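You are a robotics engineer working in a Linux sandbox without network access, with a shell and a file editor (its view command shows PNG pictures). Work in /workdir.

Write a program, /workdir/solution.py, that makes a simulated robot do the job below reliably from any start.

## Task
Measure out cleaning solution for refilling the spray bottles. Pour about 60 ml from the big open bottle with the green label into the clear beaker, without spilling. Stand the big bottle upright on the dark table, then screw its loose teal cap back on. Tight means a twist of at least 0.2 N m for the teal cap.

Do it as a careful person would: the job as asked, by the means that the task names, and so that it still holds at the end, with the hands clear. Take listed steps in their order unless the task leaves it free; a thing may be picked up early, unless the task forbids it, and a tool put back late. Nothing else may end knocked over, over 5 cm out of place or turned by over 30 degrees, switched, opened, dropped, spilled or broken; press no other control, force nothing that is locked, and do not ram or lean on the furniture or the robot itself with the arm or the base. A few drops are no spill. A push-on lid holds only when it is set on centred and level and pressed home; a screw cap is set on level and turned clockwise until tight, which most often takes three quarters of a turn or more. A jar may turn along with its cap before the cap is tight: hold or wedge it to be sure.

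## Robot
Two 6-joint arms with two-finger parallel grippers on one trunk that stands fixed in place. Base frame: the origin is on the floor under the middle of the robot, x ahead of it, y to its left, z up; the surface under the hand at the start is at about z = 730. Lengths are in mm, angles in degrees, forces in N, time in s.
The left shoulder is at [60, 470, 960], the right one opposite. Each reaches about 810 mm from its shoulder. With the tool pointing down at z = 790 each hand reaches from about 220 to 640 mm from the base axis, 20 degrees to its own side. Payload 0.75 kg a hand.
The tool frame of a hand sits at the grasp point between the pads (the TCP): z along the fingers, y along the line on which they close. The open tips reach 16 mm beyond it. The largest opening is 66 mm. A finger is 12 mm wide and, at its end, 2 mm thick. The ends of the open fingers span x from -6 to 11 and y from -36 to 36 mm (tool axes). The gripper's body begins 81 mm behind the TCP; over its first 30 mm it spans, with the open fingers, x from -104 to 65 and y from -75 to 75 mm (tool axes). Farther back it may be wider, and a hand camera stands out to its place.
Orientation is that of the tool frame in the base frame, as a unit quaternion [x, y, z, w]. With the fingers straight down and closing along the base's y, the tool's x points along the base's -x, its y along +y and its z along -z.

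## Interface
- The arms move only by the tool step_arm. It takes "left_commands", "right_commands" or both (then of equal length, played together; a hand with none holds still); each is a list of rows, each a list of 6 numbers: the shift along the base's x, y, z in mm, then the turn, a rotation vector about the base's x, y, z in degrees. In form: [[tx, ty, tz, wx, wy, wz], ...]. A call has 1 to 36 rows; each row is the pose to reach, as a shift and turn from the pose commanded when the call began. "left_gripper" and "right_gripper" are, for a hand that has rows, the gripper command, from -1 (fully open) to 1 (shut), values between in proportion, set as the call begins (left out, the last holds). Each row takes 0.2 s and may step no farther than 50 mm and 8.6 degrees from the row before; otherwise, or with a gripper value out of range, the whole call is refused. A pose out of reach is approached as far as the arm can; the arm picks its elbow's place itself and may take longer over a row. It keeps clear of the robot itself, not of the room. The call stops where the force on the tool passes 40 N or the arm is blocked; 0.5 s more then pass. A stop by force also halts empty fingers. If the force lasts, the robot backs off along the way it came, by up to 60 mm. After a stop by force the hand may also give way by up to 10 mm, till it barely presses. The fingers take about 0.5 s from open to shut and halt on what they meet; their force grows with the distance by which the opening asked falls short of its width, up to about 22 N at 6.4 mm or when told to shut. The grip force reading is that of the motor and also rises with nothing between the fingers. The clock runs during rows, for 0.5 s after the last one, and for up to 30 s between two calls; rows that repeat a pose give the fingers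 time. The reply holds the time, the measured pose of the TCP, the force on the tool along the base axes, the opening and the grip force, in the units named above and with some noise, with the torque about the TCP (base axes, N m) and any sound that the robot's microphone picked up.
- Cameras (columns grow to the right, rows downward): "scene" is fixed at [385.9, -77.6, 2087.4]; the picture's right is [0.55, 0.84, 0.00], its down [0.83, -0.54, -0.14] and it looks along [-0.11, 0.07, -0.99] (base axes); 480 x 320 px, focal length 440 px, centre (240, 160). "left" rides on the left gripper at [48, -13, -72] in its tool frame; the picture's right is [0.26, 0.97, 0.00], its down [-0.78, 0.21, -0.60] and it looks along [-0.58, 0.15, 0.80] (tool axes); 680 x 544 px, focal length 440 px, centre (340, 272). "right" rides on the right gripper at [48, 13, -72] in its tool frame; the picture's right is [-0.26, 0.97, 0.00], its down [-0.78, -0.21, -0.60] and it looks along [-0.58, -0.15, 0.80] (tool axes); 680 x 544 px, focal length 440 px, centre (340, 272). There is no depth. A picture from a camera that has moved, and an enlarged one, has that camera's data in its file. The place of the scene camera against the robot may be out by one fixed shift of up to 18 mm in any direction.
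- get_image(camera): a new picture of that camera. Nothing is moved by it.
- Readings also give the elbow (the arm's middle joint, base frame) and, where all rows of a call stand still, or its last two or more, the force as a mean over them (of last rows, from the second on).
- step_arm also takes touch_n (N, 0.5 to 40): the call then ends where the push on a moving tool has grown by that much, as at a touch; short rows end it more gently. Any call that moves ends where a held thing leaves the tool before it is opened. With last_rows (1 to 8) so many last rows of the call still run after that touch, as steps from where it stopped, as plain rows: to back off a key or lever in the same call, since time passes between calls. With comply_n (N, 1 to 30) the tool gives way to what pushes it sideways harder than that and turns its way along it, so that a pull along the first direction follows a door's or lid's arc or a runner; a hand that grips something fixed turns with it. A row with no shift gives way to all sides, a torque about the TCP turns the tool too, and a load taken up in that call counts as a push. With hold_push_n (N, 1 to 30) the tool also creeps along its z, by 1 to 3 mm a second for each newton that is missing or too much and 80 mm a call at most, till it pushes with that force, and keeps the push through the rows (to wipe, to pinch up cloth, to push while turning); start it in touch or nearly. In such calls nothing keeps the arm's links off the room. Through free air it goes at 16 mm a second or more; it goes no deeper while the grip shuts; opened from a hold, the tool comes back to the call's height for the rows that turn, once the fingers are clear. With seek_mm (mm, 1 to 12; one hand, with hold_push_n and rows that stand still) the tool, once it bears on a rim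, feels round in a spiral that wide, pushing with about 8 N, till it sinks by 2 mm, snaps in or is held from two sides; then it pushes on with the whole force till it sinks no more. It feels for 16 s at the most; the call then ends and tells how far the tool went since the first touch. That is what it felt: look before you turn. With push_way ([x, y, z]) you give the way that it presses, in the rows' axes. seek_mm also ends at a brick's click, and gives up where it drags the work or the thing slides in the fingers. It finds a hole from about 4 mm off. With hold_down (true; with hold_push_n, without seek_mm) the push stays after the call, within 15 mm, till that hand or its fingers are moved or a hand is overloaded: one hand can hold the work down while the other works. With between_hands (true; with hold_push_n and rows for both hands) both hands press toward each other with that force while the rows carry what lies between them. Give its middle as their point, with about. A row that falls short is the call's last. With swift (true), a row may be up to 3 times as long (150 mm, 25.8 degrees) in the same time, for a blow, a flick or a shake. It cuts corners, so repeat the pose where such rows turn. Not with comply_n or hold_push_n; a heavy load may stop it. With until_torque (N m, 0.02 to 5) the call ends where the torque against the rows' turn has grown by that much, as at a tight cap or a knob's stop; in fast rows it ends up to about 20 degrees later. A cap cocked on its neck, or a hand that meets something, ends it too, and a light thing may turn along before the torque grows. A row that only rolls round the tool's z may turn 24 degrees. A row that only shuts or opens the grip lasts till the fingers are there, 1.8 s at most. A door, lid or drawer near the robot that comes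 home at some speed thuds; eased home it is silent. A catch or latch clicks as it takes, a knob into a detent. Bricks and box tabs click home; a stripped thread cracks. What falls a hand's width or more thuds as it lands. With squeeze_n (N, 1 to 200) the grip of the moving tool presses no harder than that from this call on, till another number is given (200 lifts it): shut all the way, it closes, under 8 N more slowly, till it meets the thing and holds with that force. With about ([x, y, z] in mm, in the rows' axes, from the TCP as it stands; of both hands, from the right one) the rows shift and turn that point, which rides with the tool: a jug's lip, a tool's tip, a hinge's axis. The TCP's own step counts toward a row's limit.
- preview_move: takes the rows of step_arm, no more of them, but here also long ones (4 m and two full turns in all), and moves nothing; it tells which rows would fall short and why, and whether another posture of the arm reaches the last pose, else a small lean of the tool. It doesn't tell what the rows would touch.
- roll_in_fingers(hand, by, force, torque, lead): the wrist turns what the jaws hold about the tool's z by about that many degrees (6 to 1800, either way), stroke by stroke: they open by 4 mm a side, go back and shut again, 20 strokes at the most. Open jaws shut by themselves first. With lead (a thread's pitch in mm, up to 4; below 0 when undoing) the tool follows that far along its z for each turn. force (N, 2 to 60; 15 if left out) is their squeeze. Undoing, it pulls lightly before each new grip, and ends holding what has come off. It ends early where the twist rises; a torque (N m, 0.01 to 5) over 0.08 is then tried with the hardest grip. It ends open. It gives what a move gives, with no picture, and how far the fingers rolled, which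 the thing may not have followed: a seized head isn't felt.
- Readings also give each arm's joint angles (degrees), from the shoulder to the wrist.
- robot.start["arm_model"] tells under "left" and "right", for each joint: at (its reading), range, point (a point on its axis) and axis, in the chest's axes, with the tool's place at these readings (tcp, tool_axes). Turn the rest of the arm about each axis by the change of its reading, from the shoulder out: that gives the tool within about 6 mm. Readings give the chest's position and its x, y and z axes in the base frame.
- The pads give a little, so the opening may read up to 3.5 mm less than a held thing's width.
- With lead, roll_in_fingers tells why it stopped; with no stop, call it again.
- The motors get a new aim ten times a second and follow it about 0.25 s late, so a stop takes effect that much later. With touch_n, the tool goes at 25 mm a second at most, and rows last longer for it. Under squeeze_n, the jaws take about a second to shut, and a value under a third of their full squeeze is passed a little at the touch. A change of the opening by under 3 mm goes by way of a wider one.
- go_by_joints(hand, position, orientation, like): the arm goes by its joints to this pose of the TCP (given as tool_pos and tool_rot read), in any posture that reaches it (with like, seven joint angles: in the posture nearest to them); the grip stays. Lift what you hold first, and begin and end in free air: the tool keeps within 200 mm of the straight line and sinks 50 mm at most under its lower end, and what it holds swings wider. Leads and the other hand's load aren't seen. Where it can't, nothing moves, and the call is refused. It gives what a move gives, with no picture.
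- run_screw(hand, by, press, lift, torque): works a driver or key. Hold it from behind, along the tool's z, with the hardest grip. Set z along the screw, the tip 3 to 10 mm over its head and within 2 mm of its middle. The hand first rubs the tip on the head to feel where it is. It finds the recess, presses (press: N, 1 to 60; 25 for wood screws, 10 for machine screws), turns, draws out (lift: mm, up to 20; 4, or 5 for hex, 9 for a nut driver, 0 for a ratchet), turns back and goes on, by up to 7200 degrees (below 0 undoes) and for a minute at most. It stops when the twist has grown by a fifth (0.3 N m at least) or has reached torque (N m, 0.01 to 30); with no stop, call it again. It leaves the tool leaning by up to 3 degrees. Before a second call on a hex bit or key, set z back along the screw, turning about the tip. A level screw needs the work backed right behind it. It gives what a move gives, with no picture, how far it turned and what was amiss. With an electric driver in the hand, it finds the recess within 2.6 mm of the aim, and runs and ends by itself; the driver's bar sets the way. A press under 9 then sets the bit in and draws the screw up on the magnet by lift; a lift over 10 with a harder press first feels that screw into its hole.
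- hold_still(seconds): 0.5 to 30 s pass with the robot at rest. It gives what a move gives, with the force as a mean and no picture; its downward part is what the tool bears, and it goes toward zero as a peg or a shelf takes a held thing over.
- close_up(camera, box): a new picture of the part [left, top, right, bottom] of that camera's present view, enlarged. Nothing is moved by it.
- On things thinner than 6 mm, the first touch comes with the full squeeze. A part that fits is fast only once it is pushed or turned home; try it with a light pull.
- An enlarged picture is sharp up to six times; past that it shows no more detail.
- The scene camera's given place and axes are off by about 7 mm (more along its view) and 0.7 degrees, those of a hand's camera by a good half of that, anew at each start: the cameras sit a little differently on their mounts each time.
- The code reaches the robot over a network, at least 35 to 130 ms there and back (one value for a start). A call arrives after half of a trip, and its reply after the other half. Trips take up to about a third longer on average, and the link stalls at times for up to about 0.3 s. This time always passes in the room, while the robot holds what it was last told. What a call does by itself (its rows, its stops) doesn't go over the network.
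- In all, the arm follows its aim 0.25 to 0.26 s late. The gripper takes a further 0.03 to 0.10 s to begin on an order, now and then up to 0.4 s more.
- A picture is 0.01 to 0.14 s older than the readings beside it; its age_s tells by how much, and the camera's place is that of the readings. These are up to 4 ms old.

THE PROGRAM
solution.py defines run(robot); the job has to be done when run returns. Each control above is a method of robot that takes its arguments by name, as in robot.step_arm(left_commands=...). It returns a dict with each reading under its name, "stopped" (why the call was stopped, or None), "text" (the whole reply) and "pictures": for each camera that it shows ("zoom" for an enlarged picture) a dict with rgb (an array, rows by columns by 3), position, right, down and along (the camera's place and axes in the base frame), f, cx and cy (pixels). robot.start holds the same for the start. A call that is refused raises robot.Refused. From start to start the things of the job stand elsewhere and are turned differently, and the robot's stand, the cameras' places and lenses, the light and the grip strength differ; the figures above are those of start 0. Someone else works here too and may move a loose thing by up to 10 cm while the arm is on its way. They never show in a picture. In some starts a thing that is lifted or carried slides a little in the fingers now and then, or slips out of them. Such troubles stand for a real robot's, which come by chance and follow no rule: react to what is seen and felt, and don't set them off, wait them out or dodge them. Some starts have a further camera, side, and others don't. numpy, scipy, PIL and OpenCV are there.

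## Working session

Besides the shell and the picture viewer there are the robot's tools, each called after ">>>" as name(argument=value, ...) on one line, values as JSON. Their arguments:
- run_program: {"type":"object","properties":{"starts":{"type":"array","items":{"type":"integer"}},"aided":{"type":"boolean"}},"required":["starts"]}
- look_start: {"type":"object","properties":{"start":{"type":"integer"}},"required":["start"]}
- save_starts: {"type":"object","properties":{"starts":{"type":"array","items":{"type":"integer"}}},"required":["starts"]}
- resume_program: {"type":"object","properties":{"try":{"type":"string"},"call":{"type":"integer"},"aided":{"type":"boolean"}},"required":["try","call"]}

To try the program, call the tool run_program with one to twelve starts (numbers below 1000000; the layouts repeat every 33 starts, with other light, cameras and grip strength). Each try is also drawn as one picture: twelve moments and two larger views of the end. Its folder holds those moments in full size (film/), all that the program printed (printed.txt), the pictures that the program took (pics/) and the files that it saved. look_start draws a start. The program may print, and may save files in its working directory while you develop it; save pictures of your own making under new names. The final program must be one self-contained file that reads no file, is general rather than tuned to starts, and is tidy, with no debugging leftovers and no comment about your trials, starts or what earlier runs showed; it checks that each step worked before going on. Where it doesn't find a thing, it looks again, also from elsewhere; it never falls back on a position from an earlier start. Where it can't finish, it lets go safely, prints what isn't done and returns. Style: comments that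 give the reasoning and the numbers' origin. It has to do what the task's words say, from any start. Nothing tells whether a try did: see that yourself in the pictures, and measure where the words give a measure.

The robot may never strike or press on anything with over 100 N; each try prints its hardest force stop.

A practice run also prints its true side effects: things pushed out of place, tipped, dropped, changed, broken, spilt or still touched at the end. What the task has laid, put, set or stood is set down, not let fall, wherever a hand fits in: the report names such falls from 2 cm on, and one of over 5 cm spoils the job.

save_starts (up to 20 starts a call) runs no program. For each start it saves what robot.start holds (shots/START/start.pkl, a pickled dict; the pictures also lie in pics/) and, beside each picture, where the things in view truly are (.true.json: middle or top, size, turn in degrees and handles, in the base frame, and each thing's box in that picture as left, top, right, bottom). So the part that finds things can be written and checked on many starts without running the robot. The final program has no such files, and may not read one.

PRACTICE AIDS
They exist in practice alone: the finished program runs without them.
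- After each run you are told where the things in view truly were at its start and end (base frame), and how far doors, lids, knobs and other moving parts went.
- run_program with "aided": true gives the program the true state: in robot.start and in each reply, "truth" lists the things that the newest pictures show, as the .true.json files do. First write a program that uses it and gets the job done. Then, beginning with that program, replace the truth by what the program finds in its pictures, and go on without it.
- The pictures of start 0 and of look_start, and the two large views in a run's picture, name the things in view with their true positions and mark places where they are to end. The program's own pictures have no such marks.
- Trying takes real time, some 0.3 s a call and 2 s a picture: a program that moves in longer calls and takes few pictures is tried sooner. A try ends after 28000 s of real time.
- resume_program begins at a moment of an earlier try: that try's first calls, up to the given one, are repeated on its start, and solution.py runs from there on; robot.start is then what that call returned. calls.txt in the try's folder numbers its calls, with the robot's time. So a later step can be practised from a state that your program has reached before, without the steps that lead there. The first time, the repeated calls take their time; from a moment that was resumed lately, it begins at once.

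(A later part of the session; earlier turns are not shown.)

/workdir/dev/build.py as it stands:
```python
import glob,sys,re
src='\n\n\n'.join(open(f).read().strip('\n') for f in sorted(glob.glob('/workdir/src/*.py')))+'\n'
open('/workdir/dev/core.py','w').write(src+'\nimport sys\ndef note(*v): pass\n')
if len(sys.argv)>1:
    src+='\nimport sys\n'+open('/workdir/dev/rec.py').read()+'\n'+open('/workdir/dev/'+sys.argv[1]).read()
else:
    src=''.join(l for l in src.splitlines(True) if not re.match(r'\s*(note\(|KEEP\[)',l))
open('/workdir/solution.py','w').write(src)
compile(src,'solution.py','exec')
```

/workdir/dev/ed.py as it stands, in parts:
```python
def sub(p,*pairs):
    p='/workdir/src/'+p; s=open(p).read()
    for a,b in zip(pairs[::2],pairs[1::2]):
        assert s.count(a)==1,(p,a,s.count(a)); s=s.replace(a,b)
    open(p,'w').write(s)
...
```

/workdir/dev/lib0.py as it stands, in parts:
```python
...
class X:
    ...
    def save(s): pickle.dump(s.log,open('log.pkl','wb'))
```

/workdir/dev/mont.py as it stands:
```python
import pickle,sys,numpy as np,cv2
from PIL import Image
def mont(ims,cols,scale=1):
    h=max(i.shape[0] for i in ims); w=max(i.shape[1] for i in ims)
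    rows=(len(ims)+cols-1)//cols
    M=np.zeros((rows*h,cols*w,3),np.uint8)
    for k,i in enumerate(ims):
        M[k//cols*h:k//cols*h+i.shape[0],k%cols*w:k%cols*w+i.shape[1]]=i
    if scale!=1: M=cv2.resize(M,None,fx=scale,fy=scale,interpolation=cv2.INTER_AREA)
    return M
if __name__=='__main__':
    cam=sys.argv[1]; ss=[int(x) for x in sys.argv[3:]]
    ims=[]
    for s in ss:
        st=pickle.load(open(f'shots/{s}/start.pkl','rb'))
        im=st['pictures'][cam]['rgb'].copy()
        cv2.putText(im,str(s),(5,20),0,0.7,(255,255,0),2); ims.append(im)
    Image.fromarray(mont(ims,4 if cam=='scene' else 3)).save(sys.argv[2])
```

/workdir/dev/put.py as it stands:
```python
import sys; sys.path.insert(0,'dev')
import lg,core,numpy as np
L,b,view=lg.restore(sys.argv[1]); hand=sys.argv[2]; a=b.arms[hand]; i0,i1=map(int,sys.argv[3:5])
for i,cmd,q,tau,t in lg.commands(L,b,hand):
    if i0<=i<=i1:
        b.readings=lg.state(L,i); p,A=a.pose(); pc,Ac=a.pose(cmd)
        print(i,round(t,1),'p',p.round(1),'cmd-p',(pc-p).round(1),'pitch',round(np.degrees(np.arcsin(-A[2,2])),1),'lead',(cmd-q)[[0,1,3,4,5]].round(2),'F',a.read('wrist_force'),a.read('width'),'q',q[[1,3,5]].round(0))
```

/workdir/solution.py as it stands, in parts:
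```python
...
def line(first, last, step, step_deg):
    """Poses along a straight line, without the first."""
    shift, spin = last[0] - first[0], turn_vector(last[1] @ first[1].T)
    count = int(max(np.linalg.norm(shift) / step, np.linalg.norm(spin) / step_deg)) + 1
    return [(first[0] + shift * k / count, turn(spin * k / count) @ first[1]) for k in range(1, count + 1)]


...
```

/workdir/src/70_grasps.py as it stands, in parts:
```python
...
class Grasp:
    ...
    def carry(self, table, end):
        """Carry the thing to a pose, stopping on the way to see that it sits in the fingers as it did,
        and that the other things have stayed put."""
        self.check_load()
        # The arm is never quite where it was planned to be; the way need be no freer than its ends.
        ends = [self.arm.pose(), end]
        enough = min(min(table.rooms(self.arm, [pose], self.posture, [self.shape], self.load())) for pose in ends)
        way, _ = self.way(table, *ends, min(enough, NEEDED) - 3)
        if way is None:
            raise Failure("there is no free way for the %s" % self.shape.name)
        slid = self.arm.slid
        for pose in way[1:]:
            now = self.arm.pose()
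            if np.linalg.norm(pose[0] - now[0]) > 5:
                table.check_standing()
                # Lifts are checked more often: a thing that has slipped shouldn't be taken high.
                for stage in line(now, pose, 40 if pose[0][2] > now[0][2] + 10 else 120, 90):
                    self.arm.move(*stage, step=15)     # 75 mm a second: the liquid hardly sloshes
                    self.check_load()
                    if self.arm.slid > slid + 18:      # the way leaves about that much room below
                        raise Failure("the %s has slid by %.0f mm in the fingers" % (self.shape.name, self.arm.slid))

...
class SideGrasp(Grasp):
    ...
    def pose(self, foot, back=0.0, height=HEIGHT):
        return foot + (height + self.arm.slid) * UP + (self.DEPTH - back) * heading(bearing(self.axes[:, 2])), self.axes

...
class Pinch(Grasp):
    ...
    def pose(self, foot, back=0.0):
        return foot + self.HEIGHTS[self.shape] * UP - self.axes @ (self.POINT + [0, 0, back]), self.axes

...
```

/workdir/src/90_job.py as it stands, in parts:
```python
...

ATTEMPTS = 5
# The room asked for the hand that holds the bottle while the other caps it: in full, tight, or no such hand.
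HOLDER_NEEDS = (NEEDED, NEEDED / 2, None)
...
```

```bash
cd /workdir; python3 dev/sm.py 049; for s in 506 507; do grep "^slide\|^close\|^put\|FAIL" runs/049_start$s/notes.txt | tr '\n' '|'; echo; done
```

```text
500 | FAILURE inject beaker_carry | POUR l1 r22.32 [330.-70. | FAILURE injected at 89 | locate beaker 92 [4.15 9.93 0.  ] 0.02 | FAILURE 92 the beaker isn't where it was | POUR l1 r22.29 [330.-70. | mouth [2, 0, -2]0.5 | mouth [0, 0, 0]0.51 | mouth [0, 0, 0]0.44 | ml 59.51 | CAP right 90.0 held | slid 0.21 | seat x4 held[1.63, -0.15, -4.0, 0.79] turned 445.0 tw [0.07, 0.02, 0.11, 0.31, 0.42] firm 2.0 | low {'bottle': 0.47, 'cap': 0.63, 'beaker': 0.02}
506 | FAILURE inject beaker_gauge | move bottle SideGrasp right[330, -95] | POUR l1 r24.66 [330.-70. | FAILURE injected at 168 | locate beaker 169 [ -2.07 -19.62  -4.49] 0.41 | FAILURE 169 the beaker isn't where it was | locate bottle 274 [ 0.19 -7.41  0.  ] 0.85 | POUR l1 r24.66 [330.-70. | FAILURE 303 the bottle has slid by 72 mm in the fingers | POUR l1 r24.4 [330.-70. | FAILURE 405 the bottle has slid by 80 mm in the fingers | POUR l1 r18.61 [330.-70. | mouth [2, -1, -11]0.56 | mouth [1, -1, 0]0.53 | mouth [0, 0, 0]0.49 | ml 62.91 | CAP right 90.0 held | slid 4.04 | seat x1 held[-0.15, -0.15, -0.0, 0.77] turned 450.0 tw [0.04, 0.19, 0.25, 0.36, 0.43] firm 2.0 | low {'bottle': 0.4, 'cap': 0.57, 'beaker': 0.41}
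507 | FAILURE inject beaker_aim | POUR r-1 r18.0 [255.-45. | FAILURE 100 the bottle has slid by 52 mm in the fingers | POUR r-1 r14.28 [255.-45. | FAILURE injected at 215 | mouth [2, 2, -5]0.38 | mouth [0, 0, 0]0.41 | mouth [0, 0, 1]0.36 | FAILURE 228 the beaker isn't where it was | POUR r-1 r18.0 [280.-45. | mouth [3, 1, -2]0.45 | mouth [0, 0, 0]0.47 | mouth [-1, 0, 0]0.4 | ml 62.23 | CAP right -90.0 held | slid 1.3 | seat x1 held[-2.37, -0.44, -1.48, 0.72] turned 450.0 tw [0.25, 0.22, 0.34, 0.35, 0.39] firm 2.0 | low {'bottle': 0.43, 'cap': 0.64, 'beaker': 0.22}
508 | FAILURE inject beaker_aim | move bottle SideGrasp right[330, -70] | POUR l1 r22.65 [330.-70. | FAILURE injected at 173 | mouth [1, -1, 1]0.55 | mouth [-1, 0, 0]0.52 | mouth [1, 0, 0]0.5 | FAILURE 186 the beaker isn't where it was | POUR l1 r22.6 [330.-70. | mouth [1, -2, 2]0.54 | mouth [-1, 1, 0]0.54 | mouth [1, -1, 0]0.53 | ml 62.23 | CAP right 90.0 held | slid -0.71 | seat x1 held[-0.0, -0.3, -4.0, 0.76] turned 445.0 tw [-0.02, 0.04, 0.12, 0.33, 0.42] firm 2.0 | low {'bottle': 0.4, 'cap': 0.58, 'beaker': 0.43}
FAILURE inject beaker_gauge|close bottle 57.8|slide 89 1.0 66.0|slide 94 1.0 66.0|slide 96 1.0 66.0|slide 100 4.0 63.0|slide 102 8.0 59.0|slide 104 8.0 59.0|slide 108 13.0 54.0|put [ 0.65  1.43 -0.74]|close bottle 58.7|slide 137 0.0 67.0|slide 142 0.5 66.5|slide 144 0.5 66.5|slide 146 0.5 66.5|slide 148 0.5 66.5|slide 152 3.0 64.0|slide 154 0.5 66.5|slide 156 1.0 66.0|slide 158 0.5 66.5|slide 162 0.5 66.5|FAILURE injected at 168|FAILURE 169 the beaker isn't where it was|slide 173 1.0 66.0|slide 176 0.5 66.5|slide 178 1.0 66.0|slide 180 1.0 66.0|slide 183 1.0 66.0|slide 185 3.0 64.0|slide 187 3.0 64.0|slide 189 5.5 61.5|slide 192 5.0 62.0|slide 194 6.5 60.5|put [-0.5  -1.18  3.92]|close bottle 57.8|slide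 296 1.0 66.0|slide 301 1.0 66.0|slide 303 72.46 None|FAILURE 303 the bottle has slid by 72 mm in the fingers|close bottle 58.4|slide 398 0.5 66.5|slide 403 1.0 66.0|slide 405 79.85 None|FAILURE 405 the bottle has slid by 80 mm in the fingers|close bottle 57.7|slide 501 1.0 66.0|slide 506 1.5 65.5|slide 508 1.5 65.5|slide 510 1.5 65.5|slide 512 1.5 65.5|slide 516 1.5 65.5|slide 518 -0.5 67.5|slide 520 0.5 66.5|slide 522 6.0 61.0|slide 526 6.0 61.0|slide 597 6.5 60.5|slide 601 6.5 60.5|slide 603 6.5 60.5|slide 607 6.0 61.0|slide 609 4.5 62.5|slide 611 6.0 61.0|slide 613 7.5 59.5|slide 617 6.5 60.5|slide 619 5.5 61.5|put [ 0.84 -1.71  3.19]|close bottle 58.7|close cap 24.7|close cap 23.4|
FAILURE inject beaker_aim|close bottle 57.8|slide 89 -1.0 68.0|slide 94 -1.0 68.0|slide 96 -2.0 69.0|slide 100 52.2 None|FAILURE 100 the bottle has slid by 52 mm in the fingers|close bottle 58.5|slide 199 1.0 66.0|slide 204 2.0 65.0|slide 206 1.0 66.0|FAILURE injected at 215|FAILURE 228 the beaker isn't where it was|slide 235 1.5 65.5|slide 238 2.0 65.0|slide 240 1.5 65.5|slide 242 2.0 65.0|slide 245 2.0 65.0|slide 248 4.0 63.0|slide 250 4.5 62.5|put [0.96 0.47 2.11]|close bottle 58.5|slide 353 -2.5 69.5|slide 358 -2.0 69.0|slide 360 -2.0 69.0|slide 364 -2.5 69.5|slide 435 -2.0 69.0|slide 439 -1.0 68.0|slide 441 -1.5 68.5|slide 445 -1.0 68.0|put [1.29 1.09 1.42]|close bottle 57.8|close cap 24.4|close cap 23.9|
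```

```bash
cd /workdir; python3 dev/lg.py 049_start506 3 0.5 301 303 405; cp /tmp/a.png /tmp/b.png; python3 dev/lg.py 049_start507 3 0.5 94 96 100; python3 -c "
from PIL import Image; import numpy as np
Image.fromarray(np.vstack([np.array(Image.open('/tmp/b.png')),np.array(Image.open('/tmp/a.png'))])).save('/tmp/a.png')"; python3 dev/put.py 049_start506 left 295 312 | cut -c1-150;  python3 dev/put.py 049_start507 right 88 110 | cut -c1-150
```

```text
295 358.5 p [ 329.8 -102.7  811. ] cmd-p [ 2.5 -2.8  8.8] pitch 8.1 lead [-0.02 -0.39 -0.49  0.36 -0.38] F [-8.1, 11.8, 6.0] 57.8 q [ 55.  90. -53.]
299 362.1 p [327.  -99.5 835.1] cmd-p [ 4.4 -6.1 39.8] pitch 9.5 lead [-0.05 -3.35 -0.26  0.11 -0.43] F [9.2, -14.3, -17.4] 57.8 q [ 50.  93. -51.]
300 363.4 p [ 328.1 -101.6  842.1] cmd-p [ 6.6 -8.4 47.2] pitch 8.5 lead [-0.02 -3.53 -0.95  0.62 -0.54] F [-2.0, 1.2, -11.8] 57.8 q [ 50.  92. -51.]
302 366.7 p [ 329.6 -103.4  883.8] cmd-p [ 1.8 -2.6 35.1] pitch 7.9 lead [-0.06 -3.12 -0.   -0.1  -0.3 ] F [10.3, -14.4, -7.9] 17.9 q [ 44.  94. -48.]
305 369.3 p [ 329.3 -103.1  883.9] cmd-p [ 1.6 -3.4 24.3] pitch 7.9 lead [-0.01 -1.81 -0.42  0.06 -0.5 ] F [3.5, -3.3, -0.4] 17.9 q [ 44.  94. -48.]
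306 370.9 p [ 329.4 -103.1  884.3] cmd-p [ 1.5 -3.4 23.9] pitch 7.9 lead [-0.   -1.78 -0.42  0.08 -0.5 ] F [1.1, -1.3, -3.5] 66.2 q [ 44.  94. -48.]
307 374.7 p [ 329.6 -103.5  935.5] cmd-p [-0.4 -0.5 29.8] pitch 7.2 lead [ 0.01 -2.74 -0.02 -0.32 -0.03] F [8.7, -13.6, -9.4] 66.2 q [ 38.  94. -44.]
308 377.2 p [ 315.4  -75.9 1001.9] cmd-p [ 0.4  2.  23.5] pitch 6.6 lead [-0.18 -2.2  -0.18 -0.34  0.04] F [9.1, -14.8, -7.0] 66.2 q [ 25. 102. -42.]
309 380.7 p [ 303.8  469.8 1102.4] cmd-p [-4.8  0.4  5.5] pitch 88.9 lead [-0.23 -1.35  0.03  0.18  0.38] F [11.1, -1.2, 5.4] 66.2 q [-22. 104.  95.]
310 381.4 p [ 303.6  469.8 1102.4] cmd-p [-4.6  0.4  5.5] pitch 88.9 lead [-0.22 -1.31  0.    0.17  0.36] F [11.5, -2.2, 4.7] 66.2 q [-22. 104.  95.]
88 109.9 p [535.5  -1.6 809.4] cmd-p [ 3.4  3.6 12.1] pitch 8.0 lead [ 0.01 -0.5  -0.78 -0.03 -0.28] F [-9.5, -11.2, 10.5] 57.8 q [ 57.  85. -43.]
92 113.0 p [533.6  -3.1 821.2] cmd-p [ 5.5  5.2 42.4] pitch 9.1 lead [ 0.03 -3.58 -0.06  0.18 -0.06] F [12.0, 12.7, -17.8] 57.8 q [ 55.  87. -41.]
93 114.5 p [534.9  -1.6 830.4] cmd-p [ 6.4  5.6 46.1] pitch 8.3 lead [ 0.03 -3.58 -0.4   0.35 -0.37] F [5.9, 6.7, -14.0] 57.8 q [ 54.  86. -41.]
95 117.2 p [535.2  -1.2 858. ] cmd-p [ 4.   3.2 41.9] pitch 8.1 lead [ 0.04 -3.52 -0.01  0.46 -0.18] F [12.5, 14.4, -16.7] 57.8 q [ 50.  88. -39.]
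99 120.2 p [493.   67.3 865.7] cmd-p [-1.2  6.1 10.3] pitch 7.4 lead [ 0.36 -0.28 -0.89 -0.16 -0.13] F [-10.9, -16.3, 7.5] 56.3 q [ 52.  81. -35.]
102 123.1 p [492.2  68.4 865.8] cmd-p [ 2.3  3.9 27.3] pitch 7.4 lead [-0.01 -1.87 -0.44 -0.41 -0.39] F [-3.2, -5.5, -0.2] 56.3 q [ 52.  81. -35.]
103 124.8 p [492.5  68.6 866.9] cmd-p [ 2.   3.7 26.2] pitch 7.2 lead [-0.01 -1.86 -0.37 -0.44 -0.28] F [-1.4, -3.9, -0.6] 66.0 q [ 52.  81. -35.]
104 129.3 p [491.9  69.7 936.9] cmd-p [-0.1  0.4 33.6] pitch 6.5 lead [ 0.02 -2.79  0.04 -0.09 -0.06] F [12.5, 14.9, -8.9] 66.0 q [ 44.  82. -29.]
105 135.0 p [ 471.2   47.9 1000.8] cmd-p [-2.6 -1.6 30.1] pitch 6.1 lead [ 0.06 -2.67  0.08 -0.29  0.02] F [12.6, 13.7, -6.0] 66.0 q [ 32.  90. -26.]
106 138.2 p [ 302.9 -469.6 1103.7] cmd-p [-4.5 -0.8  4.6] pitch 88.5 lead [-0.18 -1.15  0.05  0.    0.42] F [11.8, 1.4, 7.1] 66.0 q [-22. 104.  98.]
108 140.0 p [ 302.4 -469.9 1103.5] cmd-p [-4.  -0.4  4.8] pitch 88.6 lead [-0.15 -1.13 -0.01  0.05  0.33] F [10.7, -0.7, 5.0] 66.0 q [-22. 104.  98.]
```

View /tmp/a.png

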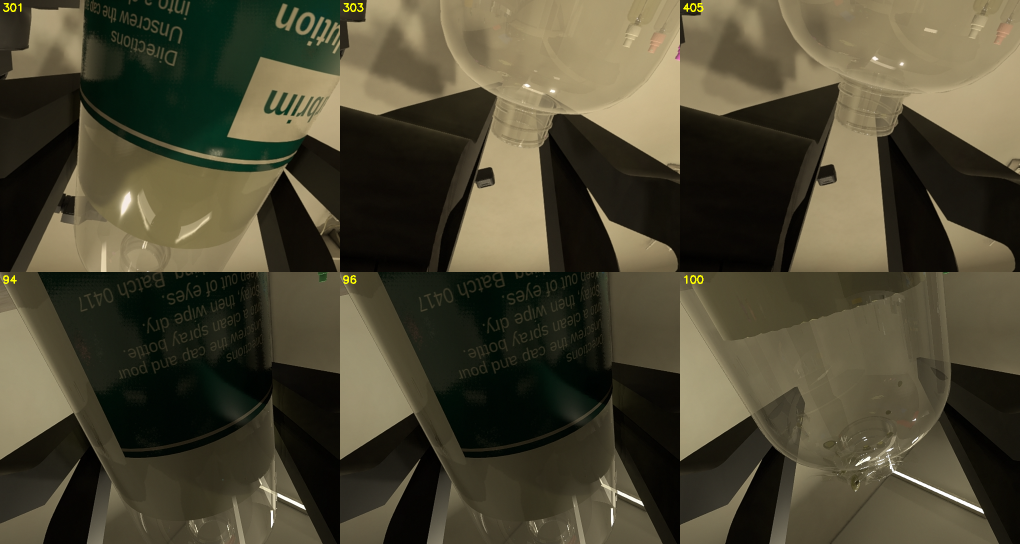

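```bash
cd /workdir; python3 - <<'EOF'
import sys; sys.path.insert(0,'dev')
from ed import *
sub('70_grasps.py','''                # Lifts are checked more often: a thing that has slipped shouldn't be taken high.
                for stage in line(now, pose, 40 if pose[0][2] > now[0][2] + 10 else 120, 90):
''','''                # In short stages: a thing that has slipped shouldn't be taken high or dragged far.
                for stage in line(now, pose, 40 if pose[0][2] > now[0][2] + 10 else 60, 90):
''')
sub('90_job.py','ATTEMPTS = 5\n','ATTEMPTS = 8                   # each slip, and each thing that someone moves, takes one\n')
EOF
python3 dev/build.py; python3 dev/unused.py; awk 'length > 120 {print FILENAME": "FNR": "length}' solution.py; grep -n "note(\|KEEP\|sys\.\|robot\.log\|open(" solution.py; grep -n "def way" -A 18 solution.py; grep -n "def check_load" -A 18 solution.py | tail -20; tail -45 solution.py; cp solution.py dev/final_v1.py
```

```text
1131:    def way(self, table, start, end, enough=NEEDED):
1132-        """Poses up, across and down with the thing: as low as there is room, in case it slips. The
1133-        greater heights clear the spray bottles and the big bottle."""
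1134-        def rooms(way):
1135-            rising, onward = (table.rooms(self.arm, poses, self.posture, [self.shape], self.load())
1136-                              for poses in (way[:2], way[1:]))
1137-            yield from onward
1138-            yield max(min(rising), NEEDED)         # however tight the start is, straight up leads out of it
1139-
1140-        options = []
1141-        for lift in (20, 55, 145, 180):
1142-            z = max(self.pose(above(end[0], lift))[0][2], start[0][2], end[0][2])
1143-            options.append((lift / 15, [start] + [(np.append(p[:2], z), axes) for p, axes in (start, end)] + [end]))
1144-        return choose(options, rooms, enough)
1145-
1146-    def plan_setting(self, table, start, then):
1147-        """The turned hold in which the thing is brought from a pose to its place on the table then."""
1148-        foot = then.places[self.shape]
1149-        swing = bearing(foot - self.arm.shoulder) - bearing(start[0] - self.arm.shoulder)
--
1245:    def check_load(self):
1246-        """The opening doesn't tell how high the fingers are on the bottle, but their camera sees the
1247-        label's top edge. Where it doesn't, the outline tells, if less well; at 70 mm the fingers are at the neck."""
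1248-        self.check_hold()
1249-        view, (position, axes) = self.arm.look(), self.arm.pose()
1250-        frame = axes @ self.axes.T
1251-        # The opening falls as the bottle creeps towards the fingers' roots, where they lie farther apart.
1252-        deeper = (self.arm.grasp.width - self.arm.read("width")) / self.SPLAY
1253-        foot = position - frame @ (self.pose(np.zeros(3), -deeper * (deeper < 30))[0] - self.arm.slid * UP)
1254-        top = label_top(view, fit_outline([view], BOTTLE, foot, (10, 10, 0), frame)[0], frame)
1255-        if top is not None:
1256-            self.arm.slid = LABEL_TOP - top
1257-        else:
1258-            fits = [fit_outline([view], BOTTLE, foot - slid * frame[:, 2], (7, 7, 6), frame)
1259-                    for slid in range(0, 71, 10)]
1260-            self.arm.slid = (foot - max(fits, key=lambda fit: fit[1])[0]) @ frame[:, 2]
1261-
1262-    def right(self):
1263-        """Turn the bottle upright, drawing it back from the beaker on the way."""
        if standing or not grasp.holds() or (grasp.shape is CAP and self.seated):
            return grasp.release()
        self.put_away(grasp)

    def clear_hands(self):
        """After a mishap: the bottle upright first, then the other hand away, then the bottle down."""
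        arms = sorted(self.arms, key=lambda arm: isinstance(arm.grasp, SideGrasp))
        if isinstance(arms[1].grasp, SideGrasp) and abs(roll_of(arms[1])) > 4:
            persist(arms[1].grasp.right)
        return all([persist(lambda: self.clear_hand(arm)) for arm in arms])


def persist(step, tries=4):
    for _ in range(tries):
        try:
            step()
            return True
        except Failure as failure:
            print("While clearing the hands:", failure)
    return False


def run(robot):
    job = Job(robot)
    for attempt in range(ATTEMPTS):
        try:
            if not job.tight:
                job.survey(attempt)
                if not job.poured:
                    job.measure_out()
                job.close_bottle()
            job.inspect()
            verdict = "Done" if job.volume < WANTED_ML + 2 * SLACK_ML else "Not done as asked, too much came out"
            print("%s: %.0f ml are in the beaker, and the bottle stands capped." % (verdict, job.volume))
            return
        except Failure as failure:
            print("Attempt %d: %s" % (attempt + 1, failure))
        if not job.clear_hands():
            print("Not done: a hand found no safe way to let go and withdraw.")
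            break
        if job.seated and not job.tight:
            break
    if not job.poured:
        print("Not done: the beaker holds about %.0f ml, not %.0f." % (job.volume, WANTED_ML))
    print("Not done: " + ("the capped bottle isn't seen standing." if job.tight else "the cap isn't screwed on tight."))
```

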